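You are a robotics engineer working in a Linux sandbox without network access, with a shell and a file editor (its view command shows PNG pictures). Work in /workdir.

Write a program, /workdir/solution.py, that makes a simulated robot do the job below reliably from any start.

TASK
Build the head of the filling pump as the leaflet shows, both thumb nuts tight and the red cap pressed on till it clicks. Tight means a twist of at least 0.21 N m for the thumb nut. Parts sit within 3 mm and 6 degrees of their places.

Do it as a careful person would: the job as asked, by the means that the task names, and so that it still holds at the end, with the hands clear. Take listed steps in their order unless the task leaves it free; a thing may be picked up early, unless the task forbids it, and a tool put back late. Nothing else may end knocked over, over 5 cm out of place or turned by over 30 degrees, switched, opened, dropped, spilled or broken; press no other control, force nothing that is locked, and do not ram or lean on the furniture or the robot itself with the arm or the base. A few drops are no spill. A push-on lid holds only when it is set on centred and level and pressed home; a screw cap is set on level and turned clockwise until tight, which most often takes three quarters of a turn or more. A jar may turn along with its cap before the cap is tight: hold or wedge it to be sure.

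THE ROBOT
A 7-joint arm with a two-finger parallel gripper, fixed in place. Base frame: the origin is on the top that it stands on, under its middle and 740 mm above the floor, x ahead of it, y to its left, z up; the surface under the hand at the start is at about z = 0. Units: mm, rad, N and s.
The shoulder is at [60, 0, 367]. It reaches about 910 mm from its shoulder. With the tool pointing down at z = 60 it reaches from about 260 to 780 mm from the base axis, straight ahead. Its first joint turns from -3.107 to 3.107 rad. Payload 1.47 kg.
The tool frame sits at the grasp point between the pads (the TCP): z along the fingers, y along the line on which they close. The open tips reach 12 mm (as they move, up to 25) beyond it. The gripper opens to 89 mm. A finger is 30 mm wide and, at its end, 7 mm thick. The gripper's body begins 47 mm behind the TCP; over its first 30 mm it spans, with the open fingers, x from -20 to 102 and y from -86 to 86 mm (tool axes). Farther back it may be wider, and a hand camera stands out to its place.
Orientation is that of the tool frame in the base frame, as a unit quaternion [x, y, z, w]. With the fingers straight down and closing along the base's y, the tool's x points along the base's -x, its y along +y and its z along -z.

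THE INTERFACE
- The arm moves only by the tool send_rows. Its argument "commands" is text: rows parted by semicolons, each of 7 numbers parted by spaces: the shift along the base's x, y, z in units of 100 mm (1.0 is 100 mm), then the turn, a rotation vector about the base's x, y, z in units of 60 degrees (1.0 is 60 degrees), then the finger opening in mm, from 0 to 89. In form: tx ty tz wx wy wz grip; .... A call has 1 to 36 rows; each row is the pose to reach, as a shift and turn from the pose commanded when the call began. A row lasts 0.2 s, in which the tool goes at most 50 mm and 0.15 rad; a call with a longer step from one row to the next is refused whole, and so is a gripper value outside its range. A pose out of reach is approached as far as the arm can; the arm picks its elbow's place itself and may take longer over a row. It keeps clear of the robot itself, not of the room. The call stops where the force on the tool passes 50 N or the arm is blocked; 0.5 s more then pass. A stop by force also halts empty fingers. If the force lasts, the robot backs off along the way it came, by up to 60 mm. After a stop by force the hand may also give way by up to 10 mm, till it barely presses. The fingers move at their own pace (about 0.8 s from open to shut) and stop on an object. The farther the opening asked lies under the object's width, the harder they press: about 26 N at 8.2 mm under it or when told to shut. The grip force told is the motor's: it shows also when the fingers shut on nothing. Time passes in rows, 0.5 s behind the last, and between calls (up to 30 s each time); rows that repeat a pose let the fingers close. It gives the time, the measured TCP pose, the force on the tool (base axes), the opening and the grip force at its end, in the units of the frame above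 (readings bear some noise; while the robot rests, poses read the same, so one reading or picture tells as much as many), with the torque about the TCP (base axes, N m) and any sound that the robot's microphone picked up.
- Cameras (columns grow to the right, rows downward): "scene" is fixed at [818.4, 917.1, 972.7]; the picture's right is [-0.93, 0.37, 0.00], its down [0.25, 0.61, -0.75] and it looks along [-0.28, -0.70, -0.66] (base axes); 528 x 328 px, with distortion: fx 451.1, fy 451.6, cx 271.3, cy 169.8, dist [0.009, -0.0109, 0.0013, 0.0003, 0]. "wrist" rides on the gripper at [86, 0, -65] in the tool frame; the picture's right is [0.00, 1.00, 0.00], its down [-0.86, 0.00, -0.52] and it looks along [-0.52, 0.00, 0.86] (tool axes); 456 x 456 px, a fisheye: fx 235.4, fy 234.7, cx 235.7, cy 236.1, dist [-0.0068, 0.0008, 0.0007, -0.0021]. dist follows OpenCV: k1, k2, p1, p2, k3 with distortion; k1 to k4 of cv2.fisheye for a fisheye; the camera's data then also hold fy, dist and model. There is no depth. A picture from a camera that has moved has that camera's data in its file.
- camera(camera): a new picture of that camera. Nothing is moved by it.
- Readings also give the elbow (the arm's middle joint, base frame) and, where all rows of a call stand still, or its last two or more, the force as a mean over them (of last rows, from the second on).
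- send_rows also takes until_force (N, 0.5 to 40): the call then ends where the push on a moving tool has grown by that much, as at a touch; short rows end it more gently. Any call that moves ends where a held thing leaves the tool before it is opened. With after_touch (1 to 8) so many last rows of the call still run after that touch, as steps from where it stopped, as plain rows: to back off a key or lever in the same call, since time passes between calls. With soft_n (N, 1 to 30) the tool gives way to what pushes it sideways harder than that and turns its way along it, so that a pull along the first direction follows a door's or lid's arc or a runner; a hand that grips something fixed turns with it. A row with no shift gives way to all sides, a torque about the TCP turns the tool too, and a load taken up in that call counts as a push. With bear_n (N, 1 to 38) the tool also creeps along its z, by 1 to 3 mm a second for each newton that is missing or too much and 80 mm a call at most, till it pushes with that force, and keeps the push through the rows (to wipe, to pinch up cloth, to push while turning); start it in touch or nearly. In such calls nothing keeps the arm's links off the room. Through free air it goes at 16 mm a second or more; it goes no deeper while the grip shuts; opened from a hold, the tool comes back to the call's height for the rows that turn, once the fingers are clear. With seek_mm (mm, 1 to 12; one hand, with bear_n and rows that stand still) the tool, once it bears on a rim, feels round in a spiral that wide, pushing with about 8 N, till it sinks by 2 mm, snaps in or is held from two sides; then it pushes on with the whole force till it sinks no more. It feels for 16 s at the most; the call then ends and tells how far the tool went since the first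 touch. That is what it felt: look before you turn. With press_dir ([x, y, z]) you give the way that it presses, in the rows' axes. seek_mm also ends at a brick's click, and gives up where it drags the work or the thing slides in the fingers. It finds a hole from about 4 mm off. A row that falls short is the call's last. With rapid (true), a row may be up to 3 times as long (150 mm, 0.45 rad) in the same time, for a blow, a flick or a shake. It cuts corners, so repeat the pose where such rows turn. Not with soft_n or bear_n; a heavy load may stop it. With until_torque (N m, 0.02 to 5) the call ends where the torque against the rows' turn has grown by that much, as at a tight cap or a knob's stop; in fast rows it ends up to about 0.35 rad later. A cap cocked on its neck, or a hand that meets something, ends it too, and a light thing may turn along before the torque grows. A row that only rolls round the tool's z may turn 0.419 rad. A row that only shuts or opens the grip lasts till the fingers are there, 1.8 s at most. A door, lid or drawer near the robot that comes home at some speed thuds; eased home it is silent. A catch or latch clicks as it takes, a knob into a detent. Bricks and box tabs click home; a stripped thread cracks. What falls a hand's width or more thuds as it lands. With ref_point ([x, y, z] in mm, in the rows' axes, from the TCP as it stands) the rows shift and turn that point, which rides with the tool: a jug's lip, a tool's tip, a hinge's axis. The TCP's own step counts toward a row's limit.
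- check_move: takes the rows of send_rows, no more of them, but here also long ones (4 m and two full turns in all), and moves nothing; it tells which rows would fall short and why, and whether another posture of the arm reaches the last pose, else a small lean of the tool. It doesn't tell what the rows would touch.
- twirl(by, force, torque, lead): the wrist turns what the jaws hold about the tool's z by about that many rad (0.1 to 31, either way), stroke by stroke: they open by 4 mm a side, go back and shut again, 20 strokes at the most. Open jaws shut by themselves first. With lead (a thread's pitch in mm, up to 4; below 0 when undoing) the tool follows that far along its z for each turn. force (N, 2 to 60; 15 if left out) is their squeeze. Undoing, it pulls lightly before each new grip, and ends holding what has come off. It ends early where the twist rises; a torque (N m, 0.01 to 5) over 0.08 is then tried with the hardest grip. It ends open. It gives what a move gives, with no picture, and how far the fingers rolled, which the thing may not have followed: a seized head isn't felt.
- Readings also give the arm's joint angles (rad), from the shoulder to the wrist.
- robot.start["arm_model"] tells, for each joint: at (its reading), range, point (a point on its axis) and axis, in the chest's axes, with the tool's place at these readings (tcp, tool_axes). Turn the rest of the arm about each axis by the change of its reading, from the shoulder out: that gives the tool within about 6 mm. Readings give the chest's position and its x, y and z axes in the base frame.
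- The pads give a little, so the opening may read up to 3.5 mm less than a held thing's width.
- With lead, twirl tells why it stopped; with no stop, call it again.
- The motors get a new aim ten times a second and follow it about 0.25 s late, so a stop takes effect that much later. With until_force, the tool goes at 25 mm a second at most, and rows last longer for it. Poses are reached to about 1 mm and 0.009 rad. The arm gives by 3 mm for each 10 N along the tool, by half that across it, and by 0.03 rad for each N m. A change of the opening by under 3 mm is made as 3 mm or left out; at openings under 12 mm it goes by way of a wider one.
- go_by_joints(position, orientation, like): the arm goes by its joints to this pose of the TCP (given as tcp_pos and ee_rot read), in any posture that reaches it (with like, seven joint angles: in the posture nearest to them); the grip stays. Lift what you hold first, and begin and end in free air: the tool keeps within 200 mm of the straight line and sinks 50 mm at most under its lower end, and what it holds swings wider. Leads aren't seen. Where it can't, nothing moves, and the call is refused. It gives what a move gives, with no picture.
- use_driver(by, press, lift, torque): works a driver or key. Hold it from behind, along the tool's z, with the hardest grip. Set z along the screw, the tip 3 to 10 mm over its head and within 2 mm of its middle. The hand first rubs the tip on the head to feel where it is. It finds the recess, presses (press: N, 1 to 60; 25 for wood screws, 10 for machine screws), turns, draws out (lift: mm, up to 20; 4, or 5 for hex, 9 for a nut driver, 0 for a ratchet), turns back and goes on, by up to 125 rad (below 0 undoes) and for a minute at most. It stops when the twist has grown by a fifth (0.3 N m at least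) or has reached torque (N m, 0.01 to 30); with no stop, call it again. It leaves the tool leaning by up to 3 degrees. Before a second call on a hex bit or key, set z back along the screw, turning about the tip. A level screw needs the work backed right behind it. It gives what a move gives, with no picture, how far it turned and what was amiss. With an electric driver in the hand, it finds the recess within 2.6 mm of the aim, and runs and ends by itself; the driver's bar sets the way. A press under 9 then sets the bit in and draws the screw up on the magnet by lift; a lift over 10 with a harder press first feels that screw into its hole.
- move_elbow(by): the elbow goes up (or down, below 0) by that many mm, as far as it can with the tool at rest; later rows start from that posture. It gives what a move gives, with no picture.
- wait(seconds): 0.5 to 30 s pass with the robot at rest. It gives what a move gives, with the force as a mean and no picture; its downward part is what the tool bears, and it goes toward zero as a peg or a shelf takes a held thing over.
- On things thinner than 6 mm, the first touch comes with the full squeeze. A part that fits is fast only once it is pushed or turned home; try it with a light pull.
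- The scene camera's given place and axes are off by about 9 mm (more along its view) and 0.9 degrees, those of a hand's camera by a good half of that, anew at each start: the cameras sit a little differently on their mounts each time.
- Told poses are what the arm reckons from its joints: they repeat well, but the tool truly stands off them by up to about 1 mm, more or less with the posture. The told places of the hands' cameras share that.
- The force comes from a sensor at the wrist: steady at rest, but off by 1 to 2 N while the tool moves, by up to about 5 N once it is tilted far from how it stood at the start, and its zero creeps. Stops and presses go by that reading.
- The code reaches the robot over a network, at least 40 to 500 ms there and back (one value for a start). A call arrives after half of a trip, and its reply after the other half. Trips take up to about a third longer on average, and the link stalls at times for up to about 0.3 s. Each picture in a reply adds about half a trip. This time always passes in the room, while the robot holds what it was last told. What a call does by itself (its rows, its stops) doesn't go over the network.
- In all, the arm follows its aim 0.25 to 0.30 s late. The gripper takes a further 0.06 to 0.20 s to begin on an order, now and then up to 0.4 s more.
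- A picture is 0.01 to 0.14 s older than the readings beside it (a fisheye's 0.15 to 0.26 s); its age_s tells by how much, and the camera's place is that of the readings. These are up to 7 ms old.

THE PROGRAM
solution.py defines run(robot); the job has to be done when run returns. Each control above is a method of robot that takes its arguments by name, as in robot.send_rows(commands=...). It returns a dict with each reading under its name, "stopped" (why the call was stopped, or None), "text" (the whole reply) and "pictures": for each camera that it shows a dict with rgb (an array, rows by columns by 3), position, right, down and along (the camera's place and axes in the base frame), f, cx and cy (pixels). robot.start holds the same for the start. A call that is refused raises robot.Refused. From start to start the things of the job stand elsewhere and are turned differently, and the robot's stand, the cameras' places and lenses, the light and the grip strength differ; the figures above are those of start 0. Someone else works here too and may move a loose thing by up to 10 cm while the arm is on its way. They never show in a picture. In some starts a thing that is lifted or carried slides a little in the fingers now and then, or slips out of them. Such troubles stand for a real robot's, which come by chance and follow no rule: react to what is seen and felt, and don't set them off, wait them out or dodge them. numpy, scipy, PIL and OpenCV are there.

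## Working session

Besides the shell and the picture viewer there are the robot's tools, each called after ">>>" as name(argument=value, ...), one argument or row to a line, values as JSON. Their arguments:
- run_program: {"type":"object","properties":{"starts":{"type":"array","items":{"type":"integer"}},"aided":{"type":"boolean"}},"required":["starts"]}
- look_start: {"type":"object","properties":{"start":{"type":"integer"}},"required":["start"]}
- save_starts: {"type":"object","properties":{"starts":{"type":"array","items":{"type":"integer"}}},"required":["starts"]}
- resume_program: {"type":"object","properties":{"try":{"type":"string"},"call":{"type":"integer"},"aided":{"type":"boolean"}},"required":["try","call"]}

Start 0 reads:
time_s: 0.0
tcp_pos: [383.2, -259.6, 393.9]
ee_rot: [0.0, 1.0, 0.0, 0.0]
ft_force: [0.0, 0.0, 0.0]
torque: [0.0, 0.0, 0.0]
finger_gap: 88.7
finger_force: 0.1
joint angles: [-0.792, -0.218, 0.105, 2.079, 0.024, 1.281, 2.445]
elbow: [55.1, 13.2, 663.9]
chest position: [-0.0, 0.0, 367.1]
chest axes: [[1.0, 0.0, 0.0], [0.0, 1.0, 0.0], [0.0, 0.0, 1.0]]
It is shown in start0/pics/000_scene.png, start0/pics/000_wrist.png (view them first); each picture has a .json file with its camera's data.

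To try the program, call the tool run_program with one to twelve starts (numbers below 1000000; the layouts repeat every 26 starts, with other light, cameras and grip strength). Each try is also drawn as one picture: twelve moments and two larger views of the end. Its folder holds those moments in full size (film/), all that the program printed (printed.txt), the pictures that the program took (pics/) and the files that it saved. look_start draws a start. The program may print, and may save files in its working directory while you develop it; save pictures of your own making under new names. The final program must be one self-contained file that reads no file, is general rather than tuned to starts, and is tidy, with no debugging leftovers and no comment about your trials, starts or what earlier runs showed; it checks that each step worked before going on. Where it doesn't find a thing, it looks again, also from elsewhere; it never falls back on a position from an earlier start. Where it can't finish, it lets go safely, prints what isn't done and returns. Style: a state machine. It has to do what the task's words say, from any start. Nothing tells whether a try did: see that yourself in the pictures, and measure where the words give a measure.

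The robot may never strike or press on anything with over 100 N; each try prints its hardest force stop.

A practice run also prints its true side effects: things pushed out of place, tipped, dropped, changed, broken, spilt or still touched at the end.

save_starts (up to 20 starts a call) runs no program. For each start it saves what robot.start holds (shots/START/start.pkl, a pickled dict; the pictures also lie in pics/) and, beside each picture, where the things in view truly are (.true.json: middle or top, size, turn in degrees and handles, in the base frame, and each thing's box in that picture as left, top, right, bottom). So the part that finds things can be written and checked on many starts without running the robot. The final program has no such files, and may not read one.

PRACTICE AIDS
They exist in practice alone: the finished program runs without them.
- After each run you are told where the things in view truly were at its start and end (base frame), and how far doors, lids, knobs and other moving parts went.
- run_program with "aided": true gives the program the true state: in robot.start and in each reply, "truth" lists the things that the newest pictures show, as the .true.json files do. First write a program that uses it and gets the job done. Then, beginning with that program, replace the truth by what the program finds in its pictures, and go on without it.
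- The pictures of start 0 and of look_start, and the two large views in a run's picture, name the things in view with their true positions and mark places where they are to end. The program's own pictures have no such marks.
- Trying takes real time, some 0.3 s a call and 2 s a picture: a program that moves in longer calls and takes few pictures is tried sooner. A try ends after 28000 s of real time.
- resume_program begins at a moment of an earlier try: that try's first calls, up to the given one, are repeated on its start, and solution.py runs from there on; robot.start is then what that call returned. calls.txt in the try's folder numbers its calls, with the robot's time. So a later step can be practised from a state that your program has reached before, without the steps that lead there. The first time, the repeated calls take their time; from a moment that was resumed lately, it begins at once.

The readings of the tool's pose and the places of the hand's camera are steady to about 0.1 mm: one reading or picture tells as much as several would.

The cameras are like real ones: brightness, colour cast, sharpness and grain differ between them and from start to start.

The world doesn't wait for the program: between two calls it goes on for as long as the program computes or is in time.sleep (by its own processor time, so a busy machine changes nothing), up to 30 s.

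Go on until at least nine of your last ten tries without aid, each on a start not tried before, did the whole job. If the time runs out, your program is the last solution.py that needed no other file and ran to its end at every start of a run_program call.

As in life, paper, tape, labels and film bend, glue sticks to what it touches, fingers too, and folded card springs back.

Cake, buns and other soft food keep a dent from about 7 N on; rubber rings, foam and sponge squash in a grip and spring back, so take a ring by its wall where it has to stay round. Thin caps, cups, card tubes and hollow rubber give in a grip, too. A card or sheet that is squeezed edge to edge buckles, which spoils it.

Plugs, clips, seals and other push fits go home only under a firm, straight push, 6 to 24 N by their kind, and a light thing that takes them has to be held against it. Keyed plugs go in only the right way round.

```bash
cd /workdir; ls -laR . | head -50; cat start0/pics/*.json; nproc; free -g; python3 -c "import cv2, numpy, scipy; print(cv2.__version__, numpy.__version__, scipy.__version__)"; python3 --version
```

```text
.:
total 16
drwxr-xr-x  4 agent agent 4096 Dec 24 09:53 .
drwxr-xr-x 22 root  root  4096 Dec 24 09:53 ..
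drwxr-xr-x  2 agent agent 4096 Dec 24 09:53 pics
drwxr-xr-x  3 agent agent 4096 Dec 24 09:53 start0

./pics:
total 8
drwxr-xr-x 2 agent agent 4096 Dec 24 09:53 .
drwxr-xr-x 4 agent agent 4096 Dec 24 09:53 ..

./start0:
total 12
drwxr-xr-x 3 agent agent 4096 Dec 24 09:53 .
drwxr-xr-x 4 agent agent 4096 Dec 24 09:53 ..
drwxr-xr-x 2 agent agent 4096 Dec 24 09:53 pics

./start0/pics:
total 520
drwxr-xr-x 2 agent agent   4096 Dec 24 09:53 .
drwxr-xr-x 3 agent agent   4096 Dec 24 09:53 ..
-rw-r--r-- 1 agent agent    271 Jan  1  1970 000_scene.json
-rw-r--r-- 1 agent agent 256132 Jan  1  1970 000_scene.png
-rw-r--r-- 1 agent agent    271 Jan  1  1970 000_wrist.json
-rw-r--r-- 1 agent agent 255552 Jan  1  1970 000_wrist.png
{"position": [818.4, 917.1, 972.7], "right": [-0.928, 0.3727, 0.0], "down": [0.2455, 0.6112, -0.7524], "along": [-0.2804, -0.6982, -0.6587], "f": 451.1, "cx": 271.3, "cy": 169.8, "fy": 451.6, "dist": [0.009, -0.0109, 0.0013, 0.0003, 0], "model": "radial", "age_s": 0.028}{"position": [296.4, -258.6, 458.7], "right": [0.0019, 1.0, -0.0012], "down": [0.8556, -0.0011, 0.5177], "along": [0.5177, -0.002, -0.8556], "f": 235.4, "cx": 235.7, "cy": 236.1, "fy": 234.7, "dist": [-0.0068, 0.0008, 0.0007, -0.0021], "model": "fisheye", "age_s": 0.253}2
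               total        used        free      shared  buff/cache   available
Mem:               3           0           3           0           0           3
Swap:              0           0           0
4.12.0 2.3.5 1.16.1
Python 3.13.15
```

View /workdir/start0/pics/000_scene.png

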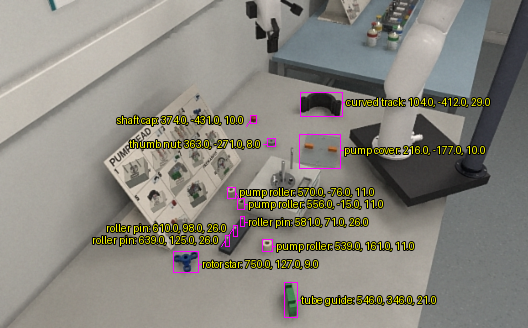

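View /workdir/start0/pics/000_wrist.png

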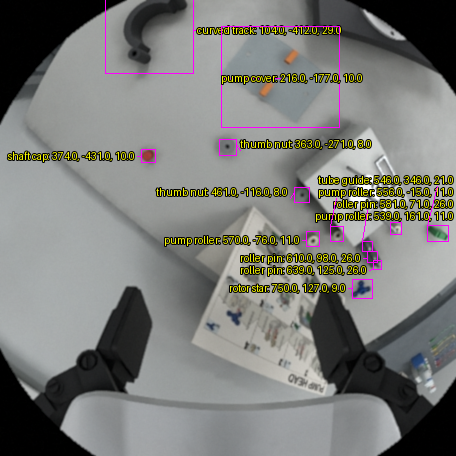

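>>> save_starts(
  starts=[0,1,2,3,4,5,6,7,8,9,10,11,12],
)

```text
shots/0: start.pkl, pics/000_scene.true.json, pics/000_wrist.true.json
shots/1: start.pkl, pics/000_scene.true.json, pics/000_wrist.true.json
shots/2: start.pkl, pics/000_scene.true.json, pics/000_wrist.true.json
shots/3: start.pkl, pics/000_scene.true.json, pics/000_wrist.true.json
shots/4: start.pkl, pics/000_scene.true.json, pics/000_wrist.true.json
shots/5: start.pkl, pics/000_scene.true.json, pics/000_wrist.true.json
shots/6: start.pkl, pics/000_scene.true.json, pics/000_wrist.true.json
shots/7: start.pkl, pics/000_scene.true.json, pics/000_wrist.true.json
shots/8: start.pkl, pics/000_scene.true.json, pics/000_wrist.true.json
shots/9: start.pkl, pics/000_scene.true.json, pics/000_wrist.true.json
shots/10: start.pkl, pics/000_scene.true.json, pics/000_wrist.true.json
shots/11: start.pkl, pics/000_scene.true.json, pics/000_wrist.true.json
shots/12: start.pkl, pics/000_scene.true.json, pics/000_wrist.true.json
```

>>> look_start(
  start=1,
)

```text
time_s: 0.0
tcp_pos: [349.0, 160.9, 384.7]
ee_rot: [-0.001, 1.0, 0.0, 0.0]
ft_force: [0.0, 0.0, 0.0]
torque: [0.0, 0.0, 0.0]
finger_gap: 88.8
finger_force: 0.0
joint angles: [1.021, -0.56, -0.41, 2.342, -0.22, 1.326, -2.421]
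elbow: [18.0, -108.7, 641.0]
chest position: [0.2, 0.2, 367.1]
chest axes: [[1.0, 0.0002, 0.0], [-0.0002, 1.0, 0.0], [0.0, 0.0, 1.0]]
pictures: runs/002_start1/pics/000_scene.png, runs/002_start1/pics/000_wrist.png
```

```bash
cd /workdir; ls -R shots/0 runs; cat shots/0/pics/000_scene.true.json; echo; cat shots/0/pics/000_wrist.true.json; python3 -c "
import pickle
d=pickle.load(open('shots/0/start.pkl','rb'))
for k,v in d.items():
    if k!='pictures': print(k,':',v)
for k,v in d['pictures'].items():
    print(k,{a:(b if a!='rgb' else b.shape) for a,b in v.items()})
"
```

```text
runs:
002_start1

runs/002_start1:
pics

runs/002_start1/pics:
000_scene.json
000_scene.png
000_wrist.json
000_wrist.png

shots/0:
pics
start.pkl

shots/0/pics:
000_scene.json
000_scene.png
000_scene.true.json
000_wrist.json
000_wrist.png
000_wrist.true.json
{"time_s": 0.0, "things": [{"name": "roller pin", "centre": [639.0, 125.0, 26.0], "size": [10.0, 10.0, 44.0], "yaw": -137.0, "tilt": 0, "foot_top_z": [4.0, 48.0], "box": [225, 235, 229, 246]}, {"name": "pump roller", "centre": [570.0, -76.0, 11.0], "size": [26.0, 26.0, 22.0], "yaw": 112.0, "tilt": 0, "foot_top_z": [0.0, 22.0], "box": [227, 187, 235, 198]}, {"name": "roller pin", "centre": [610.0, 98.0, 26.0], "size": [10.0, 10.0, 44.0], "yaw": -137.0, "tilt": 0, "foot_top_z": [4.0, 48.0], "box": [233, 225, 237, 236]}, {"name": "pump roller", "centre": [539.0, 161.0, 11.0], "size": [26.0, 26.0, 22.0], "yaw": 110.0, "tilt": 0, "foot_top_z": [0.0, 22.0], "box": [262, 239, 272, 251]}, {"name": "roller pin", "centre": [581.0, 71.0, 26.0], "size": [10.0, 10.0, 44.0], "yaw": -137.0, "tilt": 0, "foot_top_z": [4.0, 48.0], "box": [240, 216, 244, 226]}, {"name": "pump roller", "centre": [556.0, -15.0, 11.0], "size": [26.0, 26.0, 22.0], "yaw": 116.0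, "tilt": 0, "foot_top_z": [0.0, 22.0], "box": [237, 198, 244, 209]}, {"name": "rotor star", "centre": [750.0, 127.0, 9.0], "size": [64.0, 58.0, 18.0], "yaw": -67.0, "tilt": 0, "foot_top_z": [0.0, 18.0], "box": [173, 251, 198, 272]}, {"name": "curved track", "centre": [104.0, -412.0, 29.0], "size": [156.0, 69.0, 58.0], "yaw": 148.0, "tilt": 0, "foot_top_z": [0.0, 58.0], "box": [300, 92, 342, 116]}, {"name": "tube guide", "centre": [546.0, 346.0, 21.0], "size": [70.0, 18.0, 42.0], "yaw": -102.0, "tilt": 0, "foot_top_z": [0.0, 42.0], "box": [284, 282, 297, 317]}, {"name": "pump cover", "centre": [216.0, -177.0, 10.0], "size": [168.0, 120.0, 20.0], "yaw": -123.0, "tilt": 0, "foot_top_z": [0.0, 20.0], "box": [299, 134, 340, 168]}, {"name": "thumb nut", "centre": [363.0, -271.0, 8.0], "size": [29.0, 29.0, 16.0], "yaw": -100.0, "tilt": 0, "foot_top_z": [0.0, 16.0], "box": [267, 138, 275, 146]}, {"name": "thumb nut", "centre": [461.0, -116.0, 8.0], "size": [29.0, 29.0, 16.0], "yaw": 168.0, "tilt": 0, "foot_top_z": [0.0, 16.0]}, {"name": "shaft cap", "centre": [374.0, -431.0, 10.0], "size": [22.0, 22.0, 20.0], "yaw": -14.0, "tilt": 0, "foot_top_z": [0.0, 20.0], "box": [250, 115, 256, 123]}]}
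{"time_s": 0.0, "things": [{"name": "roller pin", "centre": [639.0, 125.0, 26.0], "size": [10.0, 10.0, 44.0], "yaw": -137.0, "tilt": 0, "foot_top_z": [4.0, 48.0], "box": [373, 260, 381, 269]}, {"name": "pump roller", "centre": [570.0, -76.0, 11.0], "size": [26.0, 26.0, 22.0], "yaw": 112.0, "tilt": 0, "foot_top_z": [0.0, 22.0], "box": [306, 231, 319, 246]}, {"name": "roller pin", "centre": [610.0, 98.0, 26.0], "size": [10.0, 10.0, 44.0], "yaw": -137.0, "tilt": 0, "foot_top_z": [4.0, 48.0], "box": [367, 251, 377, 262]}, {"name": "pump roller", "centre": [539.0, 161.0, 11.0], "size": [26.0, 26.0, 22.0], "yaw": 110.0, "tilt": 0, "foot_top_z": [0.0, 22.0], "box": [390, 222, 401, 234]}, {"name": "roller pin", "centre": [581.0, 71.0, 26.0], "size": [10.0, 10.0, 44.0], "yaw": -137.0, "tilt": 0, "foot_top_z": [4.0, 48.0], "box": [362, 241, 372, 251]}, {"name": "pump roller", "centre": [556.0, -15.0, 11.0], "size": [26.0, 26.0, 22.0], "yaw": 116.0, "tilt": 0, "foot_top_z": [0.0, 22.0], "box": [330, 226, 343, 241]}, {"name": "rotor star", "centre": [750.0, 127.0, 9.0], "size": [64.0, 58.0, 18.0], "yaw": -67.0, "tilt": 0, "foot_top_z": [0.0, 18.0], "box": [352, 279, 372, 298]}, {"name": "curved track", "centre": [104.0, -412.0, 29.0], "size": [156.0, 69.0, 58.0], "yaw": 148.0, "tilt": 0, "foot_top_z": [0.0, 58.0], "box": [105, -13, 193, 73]}, {"name": "tube guide", "centre": [546.0, 346.0, 21.0], "size": [70.0, 18.0, 42.0], "yaw": -102.0, "tilt": 0, "foot_top_z": [0.0, 42.0], "box": [427, 225, 448, 241]}, {"name": "pump cover", "centre": [216.0, -177.0, 10.0], "size": [168.0, 120.0, 20.0], "yaw": -123.0, "tilt": 0, "foot_top_z": [0.0, 20.0], "box": [221, 26, 339, 127]}, {"name": "thumb nut", "centre": [363.0, -271.0, 8.0], "size": [29.0, 29.0, 16.0], "yaw": -100.0, "tilt": 0, "foot_top_z":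 [0.0, 16.0], "box": [219, 139, 236, 155]}, {"name": "thumb nut", "centre": [461.0, -116.0, 8.0], "size": [29.0, 29.0, 16.0], "yaw": 168.0, "tilt": 0, "foot_top_z": [0.0, 16.0], "box": [294, 187, 309, 202]}, {"name": "shaft cap", "centre": [374.0, -431.0, 10.0], "size": [22.0, 22.0, 20.0], "yaw": -14.0, "tilt": 0, "foot_top_z": [0.0, 20.0], "box": [141, 149, 155, 162]}]}stopped : None
text : time_s: 0.0
tcp_pos: [383.2, -259.6, 393.9]
ee_rot: [0.0, 1.0, 0.0, 0.0]
ft_force: [0.0, 0.0, 0.0]
torque: [0.0, 0.0, 0.0]
finger_gap: 88.7
finger_force: 0.1
joint angles: [-0.792, -0.218, 0.105, 2.079, 0.024, 1.281, 2.445]
elbow: [55.1, 13.2, 663.9]
chest position: [-0.0, 0.0, 367.1]
chest axes: [[1.0, 0.0, 0.0], [0.0, 1.0, 0.0], [0.0, 0.0, 1.0]]
time_s : 0.0
tcp_pos : [383.2, -259.6, 393.9]
ee_rot : [0.0, 1.0, 0.0, 0.0]
ft_force : [0.0, 0.0, 0.0]
torque : [0.0, 0.0, 0.0]
finger_gap : 88.7
finger_force : 0.1
joint angles : [-0.792, -0.218, 0.105, 2.079, 0.024, 1.281, 2.445]
elbow : [55.1, 13.2, 663.9]
chest position : [-0.0, 0.0, 367.1]
chest axes : [[1.0, 0.0, 0.0], [0.0, 1.0, 0.0], [0.0, 0.0, 1.0]]
arm_model : {'at': [-0.7929, -0.21869, 0.10507, 2.07834, 0.02391, 1.28107, 2.44451], 'range': [[-3.05433, 3.05433], [-2.02458, 2.05949], [-3.05433, 3.05433], [-0.05236, 3.15905], [-3.05433, 3.05433], [-1.65806, 3.10669], [-3.05433, 3.05433]], 'point': [[60.0, 0.0, 0.0], [60.0, 0.0, 0.0], [15.4, 45.3, 286.1], [55.1, 12.9, 297.4], [324.8, -210.7, 273.7], [324.8, -210.7, 273.7], [383.1, -259.5, 176.7]], 'axis': [[0.0, 0.0, 1.0], [0.7124, 0.7017, 0.0], [-0.1523, 0.1546, 0.9762], [0.6367, 0.7708, -0.0228], [0.7347, -0.6153, -0.2859], [0.6421, 0.7666, 0.0002], [0.0, 0.0002, -1.0]], 'slides': [False, False, False, False, False, False, False], 'tcp': [383.1, -259.4, 26.9], 'tool_axes': [[-1.0,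 0.0002, 0.0], [0.0002, 1.0, 0.0002], [0.0, 0.0002, -1.0]]}
scene {'position': array([818.4, 917.1, 972.7]), 'right': array([-0.928 ,  0.3727,  0.    ]), 'down': array([ 0.2455,  0.6112, -0.7524]), 'along': array([-0.2804, -0.6982, -0.6587]), 'f': 451.1, 'cx': 271.3, 'cy': 169.8, 'fy': 451.6, 'dist': array([ 0.009 , -0.0109,  0.0013,  0.0003,  0.    ]), 'model': 'radial', 'age_s': 0.028, 'rgb': (328, 528, 3)}
wrist {'position': array([ 296.4, -258.6,  458.7]), 'right': array([ 0.0019,  1.    , -0.0012]), 'down': array([ 0.8556, -0.0011,  0.5177]), 'along': array([ 0.5177, -0.002 , -0.8556]), 'f': 235.4, 'cx': 235.7, 'cy': 236.1, 'fy': 234.7, 'dist': array([-0.0068,  0.0008,  0.0007, -0.0021]), 'model': 'fisheye', 'age_s': 0.253, 'rgb': (456, 456, 3)}
```

View /workdir/runs/002_start1/pics/000_scene.png

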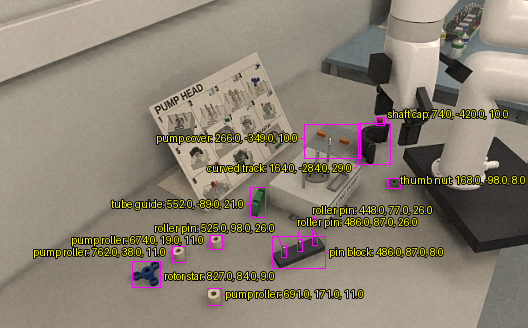

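View /workdir/runs/002_start1/pics/000_wrist.png

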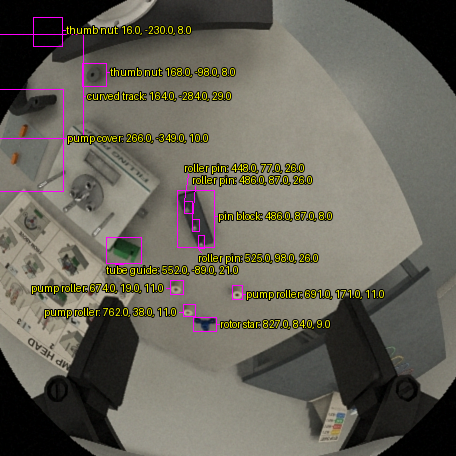

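>>> save_starts(
  starts=[13,14,15,16,17,18,19,20,21,22,23,24,25],
)

```text
shots/13: start.pkl, pics/000_scene.true.json, pics/000_wrist.true.json
shots/14: start.pkl, pics/000_scene.true.json, pics/000_wrist.true.json
shots/15: start.pkl, pics/000_scene.true.json, pics/000_wrist.true.json
shots/16: start.pkl, pics/000_scene.true.json, pics/000_wrist.true.json
shots/17: start.pkl, pics/000_scene.true.json, pics/000_wrist.true.json
shots/18: start.pkl, pics/000_scene.true.json, pics/000_wrist.true.json
shots/19: start.pkl, pics/000_scene.true.json, pics/000_wrist.true.json
shots/20: start.pkl, pics/000_scene.true.json, pics/000_wrist.true.json
shots/21: start.pkl, pics/000_scene.true.json, pics/000_wrist.true.json
shots/22: start.pkl, pics/000_scene.true.json, pics/000_wrist.true.json
shots/23: start.pkl, pics/000_scene.true.json, pics/000_wrist.true.json
shots/24: start.pkl, pics/000_scene.true.json, pics/000_wrist.true.json
shots/25: start.pkl, pics/000_scene.true.json, pics/000_wrist.true.json
```

```bash
cd /workdir; mkdir -p dev v; cat > dev/mont.py <<'E'
import sys, cv2, numpy as np
def mont(files, out, cols=3, scale=1.0, crop=None):
    ims=[]
    for f in files:
        im=cv2.imread(f) if isinstance(f,str) else f
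        if crop: im=im[crop[1]:crop[3],crop[0]:crop[2]]
        im=cv2.resize(im,None,fx=scale,fy=scale,interpolation=cv2.INTER_CUBIC)
        ims.append(im)
    h=max(i.shape[0] for i in ims); w=max(i.shape[1] for i in ims)
    rows=(len(ims)+cols-1)//cols
    M=np.zeros((rows*h,cols*w,3),np.uint8)
    for k,i in enumerate(ims):
        M[k//cols*h:k//cols*h+i.shape[0],k%cols*w:k%cols*w+i.shape[1]]=i
        cv2.putText(M,str(k),(k%cols*w+4,k//cols*h+16),cv2.FONT_HERSHEY_SIMPLEX,0.5,(0,255,255),1)
    cv2.imwrite(out,M)
if __name__=='__main__':
    mont(sys.argv[4:],sys.argv[1],int(sys.argv[2]),float(sys.argv[3]))
E
python3 dev/mont.py v/a.png 1 3 shots/1/pics/000_scene.png
python3 dev/mont.py v/b.png 3 1 $(for i in $(seq 0 11); do echo shots/$i/pics/000_scene.png; done)
```

```text
(no output)
```

View /workdir/v/a.png

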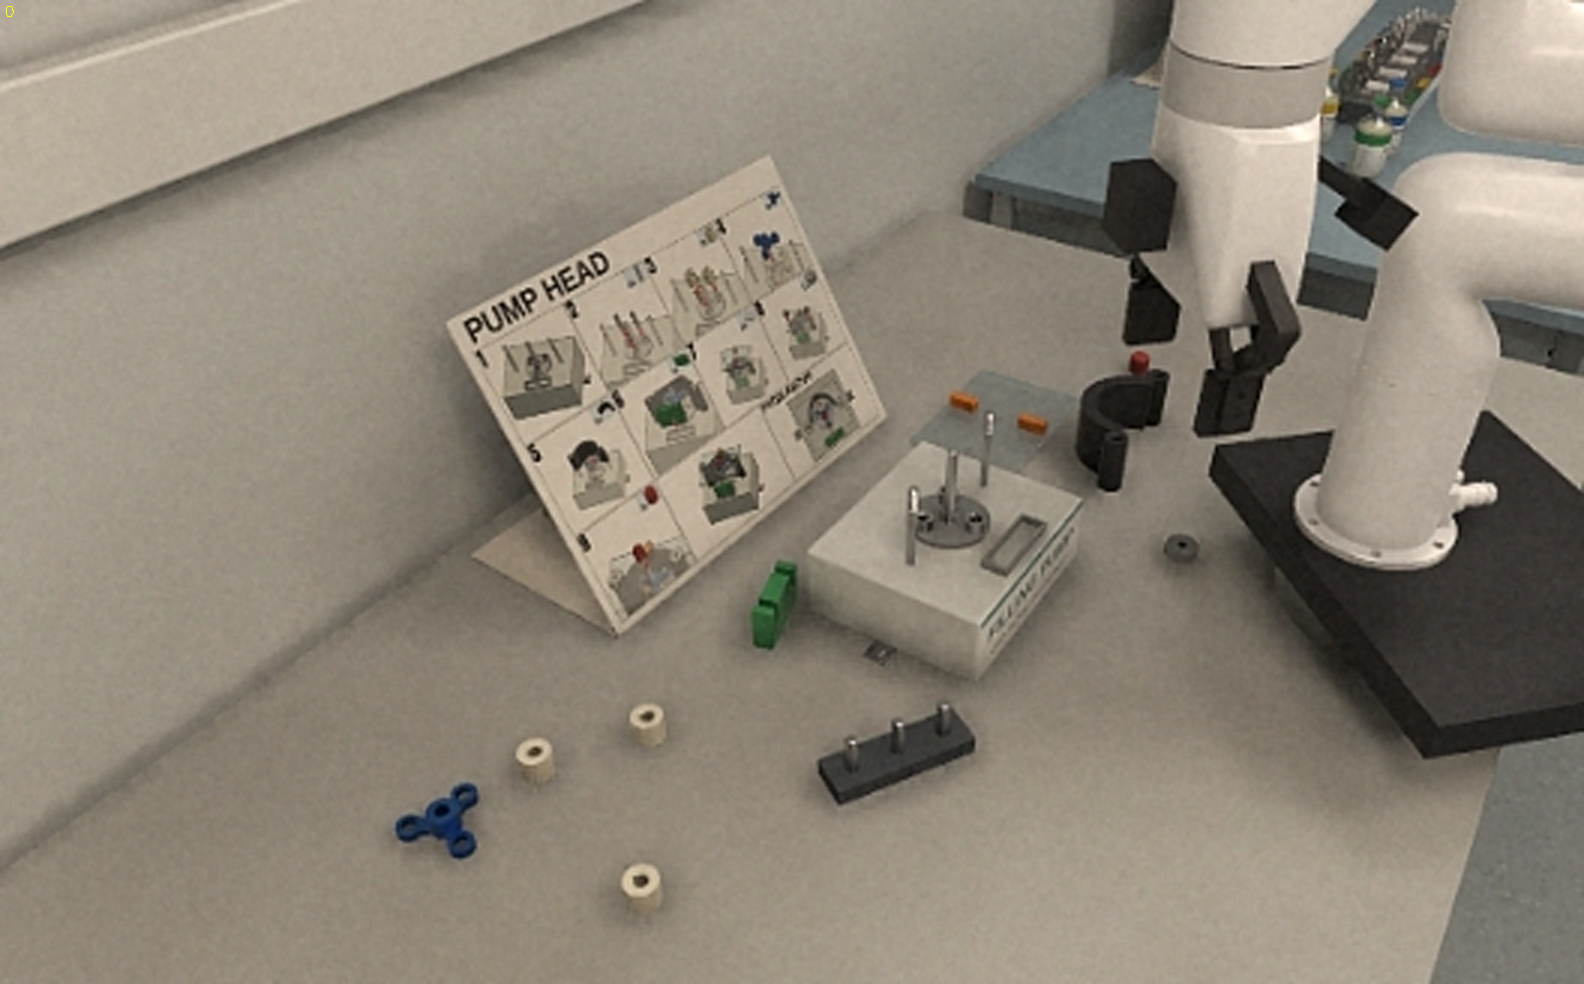

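View /workdir/v/b.png

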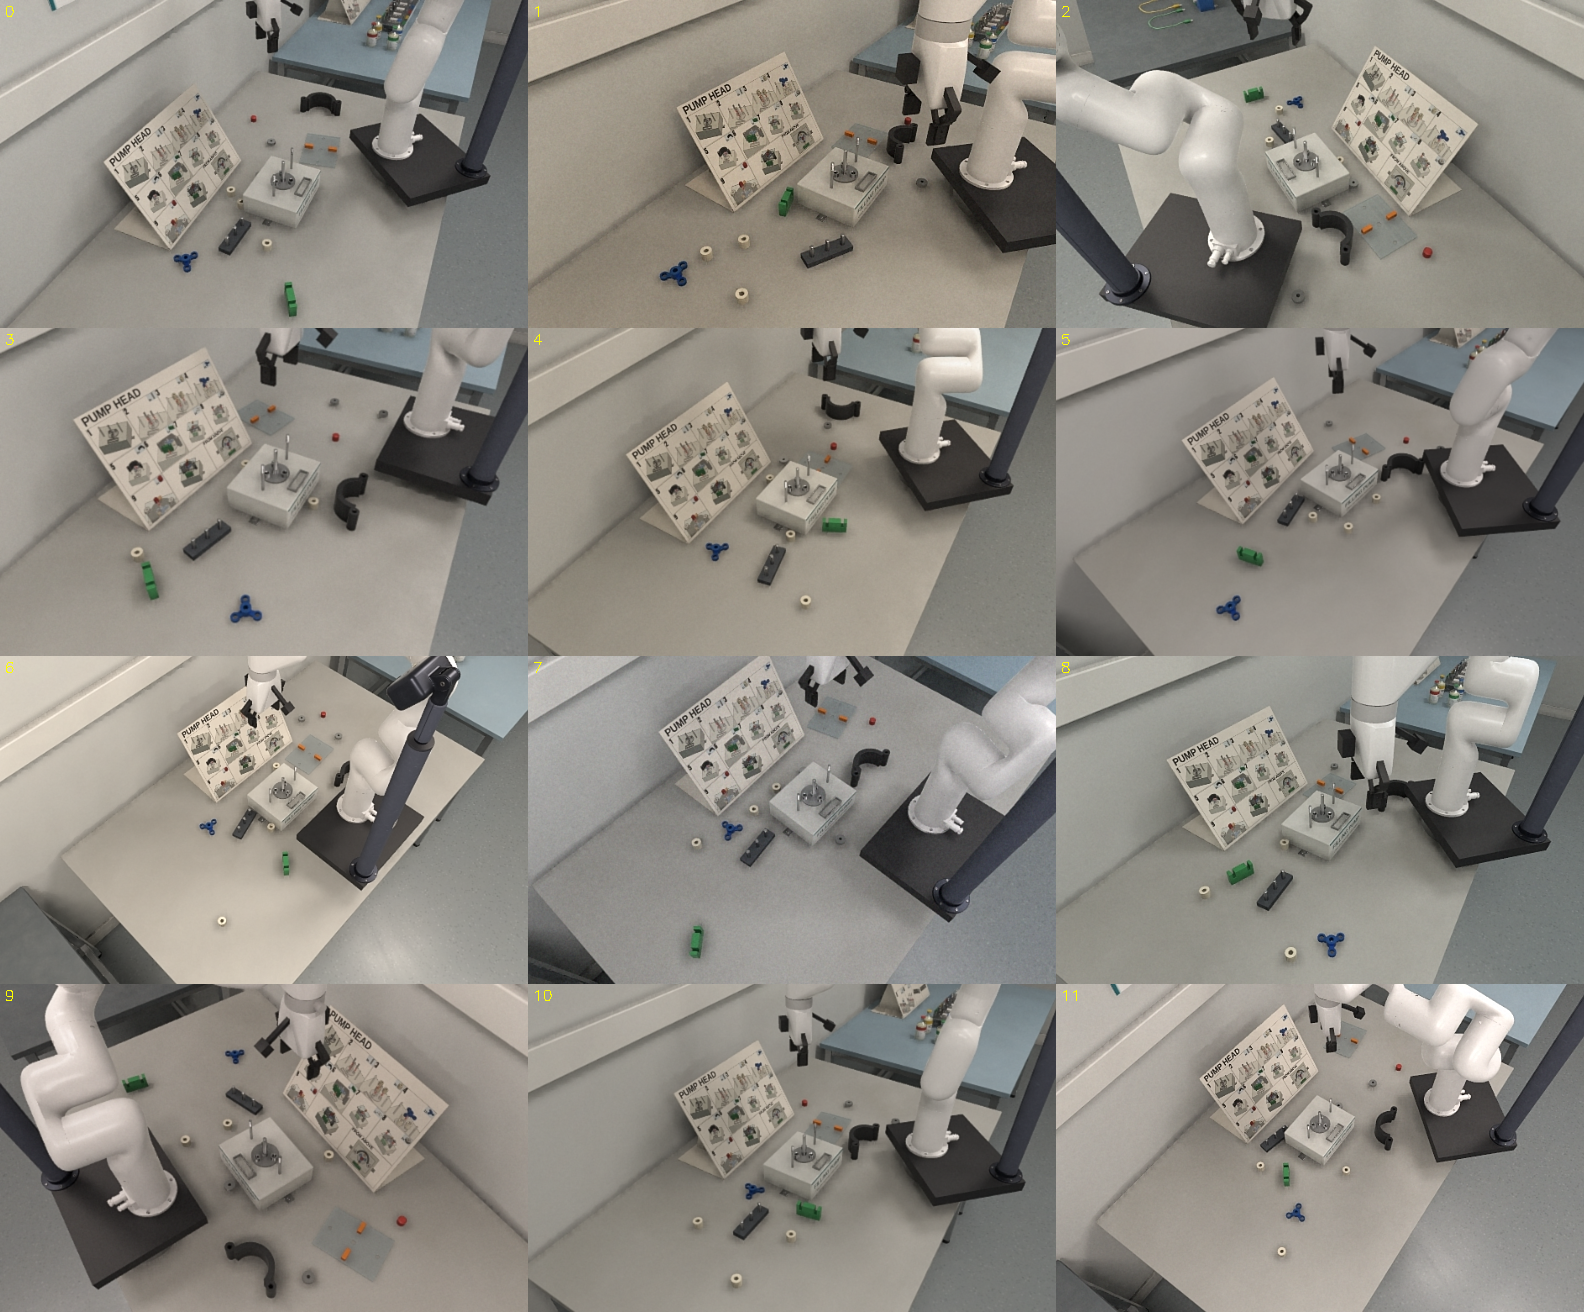

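```bash
cd /workdir; cat > dev/tab.py <<'E'
import json,pickle,numpy as np
for s in range(26):
    th={}
    for c in ('scene','wrist'):
        for t in json.load(open(f'shots/{s}/pics/000_{c}.true.json'))['things']:
            th[(t['name'],tuple(t['centre']))]=t
    d=pickle.load(open(f'shots/{s}/start.pkl','rb'))
    print('==',s,d['tcp_pos'],d['ee_rot'],d['pictures']['scene']['position'],d['pictures']['scene']['rgb'].shape,d['pictures']['wrist']['rgb'].shape,d['pictures']['wrist']['f'],d['pictures']['wrist']['model'])
    print('  ','; '.join(f"{k[0]} {int(k[1][0])},{int(k[1][1])} r{int(np.hypot(*k[1][:2]))} y{int(t['yaw'])}" for k,t in sorted(th.items())))
sz=set()
for s in range(26):
    for c in ('scene','wrist'):
        for t in json.load(open(f'shots/{s}/pics/000_{c}.true.json'))['things']:
            sz.add((t['name'],tuple(t['size']),tuple(t['foot_top_z']),t['tilt'],tuple(sorted(t.keys()))))
for x in sorted(sz): print(x)
E
python3 dev/tab.py; python3 dev/mont.py v/b.png 3 1 $(for i in $(seq 12 25); do echo shots/$i/pics/000_scene.png; done)
```

```text
== 0 [383.2, -259.6, 393.9] [0.0, 1.0, 0.0, 0.0] [818.4 917.1 972.7] (328, 528, 3) (456, 456, 3) 235.4 fisheye
   curved track 104,-412 r424 y148; pump cover 216,-177 r279 y-123; pump roller 539,161 r562 y110; pump roller 556,-15 r556 y116; pump roller 570,-76 r575 y112; roller pin 581,71 r585 y-137; roller pin 610,98 r617 y-137; roller pin 639,125 r651 y-137; rotor star 750,127 r760 y-67; shaft cap 374,-431 r570 y-14; thumb nut 363,-271 r453 y-100; thumb nut 461,-116 r475 y168; tube guide 546,346 r646 y-102
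== 1 [349.0, 160.9, 384.7] [-0.001, 1.0, 0.0, 0.0] [666.7 706.5 757.1] (328, 528, 3) (456, 456, 3) 235.4 fisheye
   curved track 164,-284 r327 y-131; pin block 486,87 r493 y-165; pump cover 266,-349 r438 y-134; pump roller 674,19 r674 y-67; pump roller 691,171 r711 y49; pump roller 762,38 r762 y-67; roller pin 448,77 r454 y-165; roller pin 486,87 r493 y-165; roller pin 525,98 r534 y-165; rotor star 827,84 r831 y-151; shaft cap 74,-420 r426 y-114; thumb nut 16,-230 r230 y39; thumb nut 168,-98 r194 y136; tube guide 552,-89 r559 y62
== 2 [368.2, -16.0, 438.4] [0.001, 1.0, 0.001, 0.001] [-334.8 -312.8  822.8] (328, 528, 3) (456, 456, 3) 235.4 fisheye
   curved track 178,-210 r275 y-132; pump cover 244,-308 r392 y-133; pump roller 436,-154 r462 y51; pump roller 467,85 r474 y-129; pump roller 631,111 r640 y101; roller pin 489,20 r489 y-131; roller pin 515,50 r517 y-131; roller pin 541,81 r547 y-131; rotor star 706,68 r709 y81; shaft cap 187,-437 r475 y4; thumb nut -2,-161 r161 y-142; thumb nut 362,-213 r420 y-25; tube guide 683,227 r719 y130
== 3 [341.5, 364.9, 369.6] [0.0, 1.0, 0.0, 0.0] [  13.5 1044.4  760.2] (328, 528, 3) (456, 456, 3) 235.4 fisheye
   curved track 168,307 r349 y-81; leaflet 633,390 r743 y-97; pin block 421,570 r708 y-105; pump cover 550,53 r552 y-14; pump roller 246,347 r425 y114; pump roller 472,299 r558 y-155; pump roller 535,682 r866 y102; roller pin 411,531 r671 y-105; roller pin 421,570 r708 y-105; roller pin 431,608 r745 y-105; rotor star 243,686 r727 y-87; shaft cap 298,53 r302 y-160; thumb nut 205,-138 r247 y-2; thumb nut 373,-131 r395 y0; tube guide 460,728 r861 y-40
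== 4 [385.7, -5.3, 436.0] [0.0, 1.0, 0.0, 0.0] [ 703.7  993.3 1003.2] (328, 528, 3) (456, 456, 3) 235.4 fisheye
   curved track 188,-398 r440 y-37; pump cover 341,-107 r357 y-42; pump roller 518,161 r542 y-37; pump roller 523,-89 r530 y-48; pump roller 534,382 r656 y103; roller pin 568,211 r605 y-124; roller pin 590,244 r638 y-124; roller pin 612,278 r672 y-124; rotor star 722,150 r737 y-76; shaft cap 269,-204 r337 y91; thumb nut 253,-328 r414 y-151; thumb nut 458,-172 r489 y124; tube guide 387,161 r419 y162
== 5 [432.9, -163.7, 346.2] [0.0, 1.0, 0.0, 0.0] [551.1 780.3 827.4] (328, 528, 3) (456, 456, 3) 235.4 fisheye
   curved track 206,-141 r249 y-171; leaflet 700,-174 r721 y-125; pin block 592,11 r592 y-118; pump cover 328,-290 r437 y-152; pump roller 316,-5 r316 y150; pump roller 424,107 r437 y-42; pump roller 526,53 r528 y33; roller pin 573,-24 r573 y-118; roller pin 592,11 r592 y-118; roller pin 611,46 r612 y-118; rotor star 759,329 r827 y92; shaft cap 137,-311 r339 y158; thumb nut 424,-461 r626 y-150; tube guide 709,187 r733 y-26
== 6 [374.4, 115.4, 415.9] [0.001, 1.0, 0.0, 0.0] [-270.5  780.3 1329.6] (328, 528, 3) (456, 456, 3) 235.4 fisheye
   curved track 186,-169 r251 y-122; leaflet 571,62 r574 y-92; pin block 336,269 r430 y-74; pump cover 376,-142 r401 y93; pump roller 133,576 r591 y-52; pump roller 253,218 r333 y-12; pump roller 426,1 r426 y-24; roller pin 325,307 r447 y-74; roller pin 336,269 r430 y-74; roller pin 347,231 r416 y-74; rotor star 429,367 r564 y129; shaft cap 469,-342 r580 y-87; thumb nut 345,-289 r450 y-37; thumb nut 521,-261 r582 y-104; tube guide 117,290 r312 y-44
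== 7 [379.5, 97.9, 413.8] [0.0, 1.0, 0.0, 0.0] [ -44.9  677.2 1038.7] (328, 528, 3) (456, 456, 3) 235.4 fisheye
   curved track 327,-77 r335 y-99; leaflet 654,156 r672 y-88; pump cover 550,-189 r581 y-76; pump roller 478,278 r552 y84; pump roller 484,172 r513 y-37; pump roller 522,467 r700 y-67; roller pin 380,398 r550 y-83; roller pin 385,358 r525 y-83; roller pin 390,318 r503 y-83; rotor star 483,362 r603 y-34; shaft cap 428,-261 r501 y98; thumb nut 221,183 r286 y-165; thumb nut 464,65 r468 y-85; tube guide 308,653 r721 y-50
== 8 [408.9, 215.8, 372.5] [-0.001, 1.0, 0.0, 0.0] [619.8 747.5 788.1] (328, 528, 3) (456, 456, 3) 235.4 fisheye
   curved track 155,-180 r237 y-158; pin block 605,127 r618 y-131; pump cover 349,-287 r451 y-140; pump roller 555,-34 r556 y-140; pump roller 596,321 r676 y-37; pump roller 786,94 r791 y83; roller pin 579,97 r587 y-131; roller pin 605,127 r618 y-131; roller pin 632,157 r651 y-131; rotor star 492,307 r579 y-71; shaft cap 175,-334 r377 y104; thumb nut 201,-416 r462 y7; thumb nut 298,-420 r514 y-1; tube guide 690,55 r692 y24
== 9 [461.6, -31.9, 337.9] [0.002, 1.0, -0.001, -0.001] [  42.8 -533.6  968.5] (328, 528, 3) (456, 456, 3) 235.4 fisheye
   curved track 187,-265 r324 y-78; leaflet 647,-66 r650 y-90; pin block 434,184 r471 y-73; pump cover 416,-349 r543 y-68; pump roller 214,149 r260 y95; pump roller 344,131 r368 y-63; pump roller 520,-121 r533 y-90; roller pin 422,223 r477 y-73; roller pin 434,184 r471 y-73; roller pin 445,146 r468 y-73; rotor star 512,364 r628 y-27; shaft cap 552,-377 r668 y152; thumb nut 244,-44 r247 y-106; thumb nut 270,-357 r447 y-97; tube guide 186,426 r464 y170
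== 10 [409.9, -230.7, 332.2] [-0.001, 1.0, -0.002, 0.001] [711.3 980.  947.3] (328, 528, 3) (456, 456, 3) 235.4 fisheye
   curved track 209,-167 r267 y-141; leaflet 599,-311 r674 y-134; pump cover 286,-287 r405 y-129; pump roller 527,183 r557 y139; pump roller 688,290 r746 y-179; pump roller 767,78 r770 y139; roller pin 594,75 r598 y-135; roller pin 623,103 r631 y-135; roller pin 651,132 r664 y-135; rotor star 602,-18 r602 y145; shaft cap 329,-455 r561 y145; thumb nut 38,-258 r260 y-120; thumb nut 165,-411 r442 y-39; tube guide 459,111 r472 y-35
== 11 [446.2, -123.0, 368.0] [-0.001, 1.0, 0.0, 0.0] [ 616.2  820.7 1371. ] (328, 528, 3) (456, 456, 3) 235.4 fisheye
   curved track 265,25 r266 y-111; leaflet 675,-222 r710 y-137; pin block 661,-11 r661 y-146; pump cover 316,-443 r544 y-128; pump roller 435,165 r465 y48; pump roller 692,409 r803 y143; pump roller 727,95 r733 y-67; roller pin 627,-33 r627 y-146; roller pin 661,-11 r661 y-146; roller pin 694,12 r694 y-146; rotor star 635,287 r696 y96; shaft cap 137,-252 r286 y102; thumb nut 258,-191 r321 y-139; thumb nut 410,-109 r424 y-37; tube guide 642,147 r658 y83
== 12 [118.7, 423.2, 348.4] [0.0, 1.0, 0.0, 0.0] [ 449.5 -581.   788.4] (328, 528, 3) (456, 456, 3) 235.4 fisheye
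   curved track 300,-66 r307 y-85; pin block 205,388 r438 y-52; pump cover 510,89 r517 y-68; pump roller 47,617 r618 y-66; pump roller 152,330 r363 y105; pump roller 363,346 r501 y-41; roller pin 181,420 r457 y-52; roller pin 205,388 r438 y-52; roller pin 230,356 r423 y-52; rotor star 71,378 r384 y-3; shaft cap 590,-83 r595 y-95; thumb nut 464,-135 r483 y-67; thumb nut 686,15 r686 y106; tube guide 147,513 r533 y-90
== 13 [458.1, -64.0, 367.2] [-0.001, 1.0, 0.0, -0.001] [-103.5 -867.3  796.8] (328, 528, 3) (456, 456, 3) 235.4 fisheye
   curved track 342,-581 r674 y-61; leaflet 605,-188 r633 y-89; pin block 308,121 r330 y-96; pump cover 386,-298 r487 y-64; pump roller 248,55 r254 y163; pump roller 256,262 r366 y-157; pump roller 413,25 r413 y-90; roller pin 304,81 r314 y-96; roller pin 308,121 r330 y-96; roller pin 312,160 r350 y-96; rotor star 321,369 r489 y148; shaft cap 204,-339 r395 y-142; thumb nut 175,-401 r437 y90; thumb nut 520,-482 r709 y-168; tube guide 451,265 r523 y-66
== 14 [402.9, 204.0, 349.2] [0.0, 1.0, -0.001, 0.0] [ 66.6 712.7 848.3] (328, 528, 3) (456, 456, 3) 235.4 fisheye
   curved track 267,-228 r351 y-84; leaflet 636,24 r636 y-94; pin block 395,256 r470 y-91; pump cover 416,-169 r449 y-73; pump roller 236,420 r481 y-37; pump roller 468,175 r499 y-4; pump roller 481,230 r533 y-40; roller pin 395,216 r450 y-91; roller pin 395,256 r470 y-91; roller pin 396,296 r494 y-91; rotor star 478,350 r592 y-78; shaft cap 582,-245 r631 y46; thumb nut 154,-89 r177 y-65; thumb nut 485,-301 r570 y-1; tube guide 192,295 r351 y93
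== 15 [419.1, 204.8, 365.4] [0.001, 1.0, 0.0, -0.001] [-255.7 -356.3  828.6] (328, 528, 3) (456, 456, 3) 235.4 fisheye
   curved track 156,-111 r191 y-140; pin block 574,73 r578 y-99; pump cover 310,-306 r435 y-41; pump roller 536,-173 r563 y-83; pump roller 602,-89 r608 y-151; pump roller 719,86 r724 y156; roller pin 568,33 r568 y-99; roller pin 574,73 r578 y-99; roller pin 580,112 r590 y-99; rotor star 600,250 r650 y69; shaft cap 210,-418 r467 y87; thumb nut 42,-291 r294 y-46; thumb nut 100,-329 r343 y3; tube guide 495,201 r534 y126
== 16 [437.1, -177.1, 408.6] [0.0, 1.0, 0.0, -0.001] [ -19.6 1186.3 1010.9] (328, 528, 3) (456, 456, 3) 235.4 fisheye
   curved track 254,-10 r254 y-113; pump cover 431,-92 r440 y-73; pump roller 170,150 r226 y-70; pump roller 386,420 r570 y15; pump roller 474,106 r485 y159; roller pin 457,362 r583 y-93; roller pin 459,402 r610 y-93; roller pin 462,442 r639 y-93; rotor star 151,325 r358 y-100; shaft cap 266,-347 r437 y141; thumb nut 173,-294 r341 y-100; thumb nut 557,-244 r608 y49; tube guide 462,577 r739 y-66
== 17 [450.7, -12.3, 346.7] [0.0, 1.0, 0.0, 0.0] [-187.2  818.1 1180.4] (328, 528, 3) (456, 456, 3) 235.4 fisheye
   curved track 188,-189 r266 y-122; leaflet 571,43 r572 y-86; pin block 368,220 r428 y-77; pump cover 584,-319 r665 y94; pump roller 220,287 r361 y154; pump roller 315,352 r472 y32; pump roller 379,95 r390 y-45; roller pin 359,259 r442 y-77; roller pin 368,220 r428 y-77; roller pin 377,181 r418 y-77; rotor star 422,406 r585 y130; shaft cap 167,-445 r475 y11; thumb nut 338,-287 r443 y-159; thumb nut 410,-425 r590 y121; tube guide 452,311 r548 y109
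== 18 [425.1, 85.7, 388.4] [0.0, 1.0, 0.0, 0.0] [-304.7  330.8 1028. ] (328, 528, 3) (456, 456, 3) 235.4 fisheye
   curved track 390,-16 r390 y-56; leaflet 540,388 r664 y-45; pump cover 506,123 r520 y-23; pump roller 10,282 r282 y-99; pump roller 232,335 r407 y73; pump roller 322,383 r500 y179; roller pin 37,402 r403 y-39; roller pin 68,377 r383 y-39; roller pin 99,352 r365 y-39; rotor star 3,548 r548 y67; shaft cap 615,-134 r629 y-52; thumb nut 638,33 r638 y-93; thumb nut 707,-21 r707 y122; tube guide 196,528 r563 y-76
== 19 [400.2, -133.8, 382.5] [0.0, 1.0, 0.001, -0.001] [ 411.8 -999.5 1110.5] (328, 528, 3) (456, 456, 3) 235.4 fisheye
   curved track 538,-196 r572 y-40; pump cover 670,-86 r675 y-39; pump roller 181,394 r433 y171; pump roller 255,-26 r256 y132; pump roller 420,-121 r437 y38; roller pin 275,298 r405 y-59; roller pin 295,264 r395 y-59; roller pin 316,229 r390 y-59; rotor star 119,360 r379 y141; shaft cap 620,-325 r700 y-58; thumb nut 492,-50 r494 y91; thumb nut 741,-277 r791 y55; tube guide 233,129 r266 y-159
== 20 [367.9, -37.9, 395.2] [0.001, 1.0, 0.001, 0.0] [-138.9  706.1  841.9] (328, 528, 3) (456, 456, 3) 235.4 fisheye
   curved track 242,-129 r274 y-76; leaflet 644,50 r645 y-90; pump cover 425,-198 r468 y75; pump roller 245,360 r435 y-50; pump roller 390,432 r582 y-107; pump roller 507,247 r563 y44; roller pin 311,304 r434 y-83; roller pin 316,264 r411 y-83; roller pin 321,224 r391 y-83; rotor star 321,532 r621 y-62; shaft cap 462,-338 r572 y11; thumb nut 385,-420 r569 y-85; thumb nut 541,-347 r642 y25; tube guide 424,180 r460 y-152
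== 21 [472.4, 27.0, 363.5] [0.0, 1.0, -0.001, 0.001] [ 374.5  771.1 1143.6] (328, 528, 3) (456, 456, 3) 235.4 fisheye
   curved track 136,-161 r210 y-112; leaflet 587,-252 r638 y-134; pin block 585,77 r590 y-127; pump cover 280,-235 r365 y55; pump roller 424,124 r441 y-60; pump roller 620,8 r620 y-179; pump roller 644,57 r646 y135; roller pin 561,45 r562 y-127; roller pin 585,77 r590 y-127; roller pin 609,109 r618 y-127; rotor star 534,-76 r539 y104; shaft cap 32,-373 r374 y-146; thumb nut 119,-345 r364 y-158; thumb nut 223,34 r225 y-47; tube guide 503,207 r543 y-139
== 22 [390.4, 18.9, 426.8] [0.0, 1.0, 0.001, -0.001] [601.4 624.5 878.8] (328, 528, 3) (456, 456, 3) 235.4 fisheye
   curved track 308,-28 r309 y-124; pump cover 414,-192 r456 y-120; pump roller 651,298 r715 y-111; pump roller 667,-4 r667 y-62; pump roller 756,71 r759 y-158; roller pin 684,82 r688 y-135; roller pin 712,111 r720 y-135; roller pin 740,139 r752 y-135; rotor star 696,215 r728 y70; shaft cap 461,-326 r564 y-66; thumb nut 274,-275 r388 y120; thumb nut 305,-428 r525 y-18; tube guide 613,174 r637 y159
== 23 [365.2, 141.5, 401.6] [0.0, 1.0, 0.0, 0.0] [ 644.7 -592.6  846.3] (328, 528, 3) (456, 456, 3) 235.4 fisheye
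   curved track 484,-155 r508 y-77; leaflet 618,292 r683 y-42; pin block 380,301 r484 y-42; pump cover 596,-16 r596 y-30; pump roller 80,494 r500 y72; pump roller 216,253 r332 y146; pump roller 450,19 r450 y-54; roller pin 351,328 r480 y-42; roller pin 380,301 r484 y-42; roller pin 410,274 r493 y-42; rotor star 90,373 r383 y-2; shaft cap 766,-157 r781 y-53; thumb nut 372,-39 r374 y84; thumb nut 724,-222 r757 y97; tube guide 365,527 r641 y-65
== 24 [378.1, -266.9, 401.2] [0.0, 1.0, 0.0, 0.0] [-47.5 425.8 920.1] (328, 528, 3) (456, 456, 3) 235.4 fisheye
   curved track 177,-253 r308 y-90; pump cover 412,-334 r530 y-105; pump roller 257,306 r399 y175; pump roller 427,103 r439 y-129; pump roller 532,291 r606 y45; roller pin 324,160 r361 y-116; roller pin 342,196 r394 y-116; roller pin 360,232 r428 y-116; rotor star 439,343 r557 y-137; shaft cap 337,-469 r577 y173; thumb nut 309,-514 r599 y177; thumb nut 586,-426 r724 y-44; tube guide 188,75 r202 y-62
== 25 [368.7, 151.5, 437.6] [-0.001, 1.0, 0.002, 0.0] [ 880.1 1017.2  987.6] (328, 528, 3) (456, 456, 3) 235.4 fisheye
   curved track 305,-111 r324 y68; pump cover 376,-245 r448 y-137; pump roller 429,73 r435 y-179; pump roller 709,369 r799 y6; pump roller 768,119 r777 y30; roller pin 661,-20 r661 y-99; roller pin 667,20 r667 y-99; roller pin 673,59 r675 y-99; rotor star 401,208 r451 y-10; shaft cap 281,-384 r475 y8; thumb nut 126,-342 r364 y86; thumb nut 169,-207 r267 y-114; tube guide 595,303 r667 y49
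('curved track', (156.0, 69.0, 58.0), (0.0, 58.0), 0, ('box', 'centre', 'foot_top_z', 'name', 'size', 'tilt', 'yaw'))
('curved track', (156.0, 69.0, 58.0), (0.0, 58.0), 0, ('centre', 'foot_top_z', 'name', 'size', 'tilt', 'yaw'))
('leaflet', (420.0, 193.0, 265.0), (0.0, 265.0), 0, ('box', 'centre', 'foot_top_z', 'name', 'size', 'tilt', 'yaw'))
('pin block', (120.0, 36.0, 16.0), (0.0, 16.0), 0, ('box', 'centre', 'foot_top_z', 'name', 'size', 'tilt', 'yaw'))
('pump cover', (168.0, 120.0, 20.0), (0.0, 20.0), 0, ('box', 'centre', 'foot_top_z', 'name', 'size', 'tilt', 'yaw'))
('pump roller', (26.0, 26.0, 22.0), (0.0, 22.0), 0, ('box', 'centre', 'foot_top_z', 'name', 'size', 'tilt', 'yaw'))
('pump roller', (26.0, 26.0, 22.0), (0.0, 22.0), 0, ('centre', 'foot_top_z', 'name', 'size', 'tilt', 'yaw'))
('roller pin', (10.0, 10.0, 44.0), (4.0, 48.0), 0, ('box', 'centre', 'foot_top_z', 'name', 'size', 'tilt', 'yaw'))
('roller pin', (10.0, 10.0, 44.0), (4.0, 48.0), 0, ('centre', 'foot_top_z', 'name', 'size', 'tilt', 'yaw'))
('rotor star', (64.0, 58.0, 18.0), (0.0, 18.0), 0, ('box', 'centre', 'foot_top_z', 'name', 'size', 'tilt', 'yaw'))
('shaft cap', (22.0, 22.0, 20.0), (0.0, 20.0), 0, ('box', 'centre', 'foot_top_z', 'name', 'size', 'tilt', 'yaw'))
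('shaft cap', (22.0, 22.0, 20.0), (0.0, 20.0), 0, ('centre', 'foot_top_z', 'name', 'size', 'tilt', 'yaw'))
('thumb nut', (29.0, 29.0, 16.0), (0.0, 16.0), 0, ('box', 'centre', 'foot_top_z', 'name', 'size', 'tilt', 'yaw'))
('thumb nut', (29.0, 29.0, 16.0), (0.0, 16.0), 0, ('centre', 'foot_top_z', 'name', 'size', 'tilt', 'yaw'))
('tube guide', (70.0, 18.0, 42.0), (0.0, 42.0), 0, ('box', 'centre', 'foot_top_z', 'name', 'size', 'tilt', 'yaw'))
```

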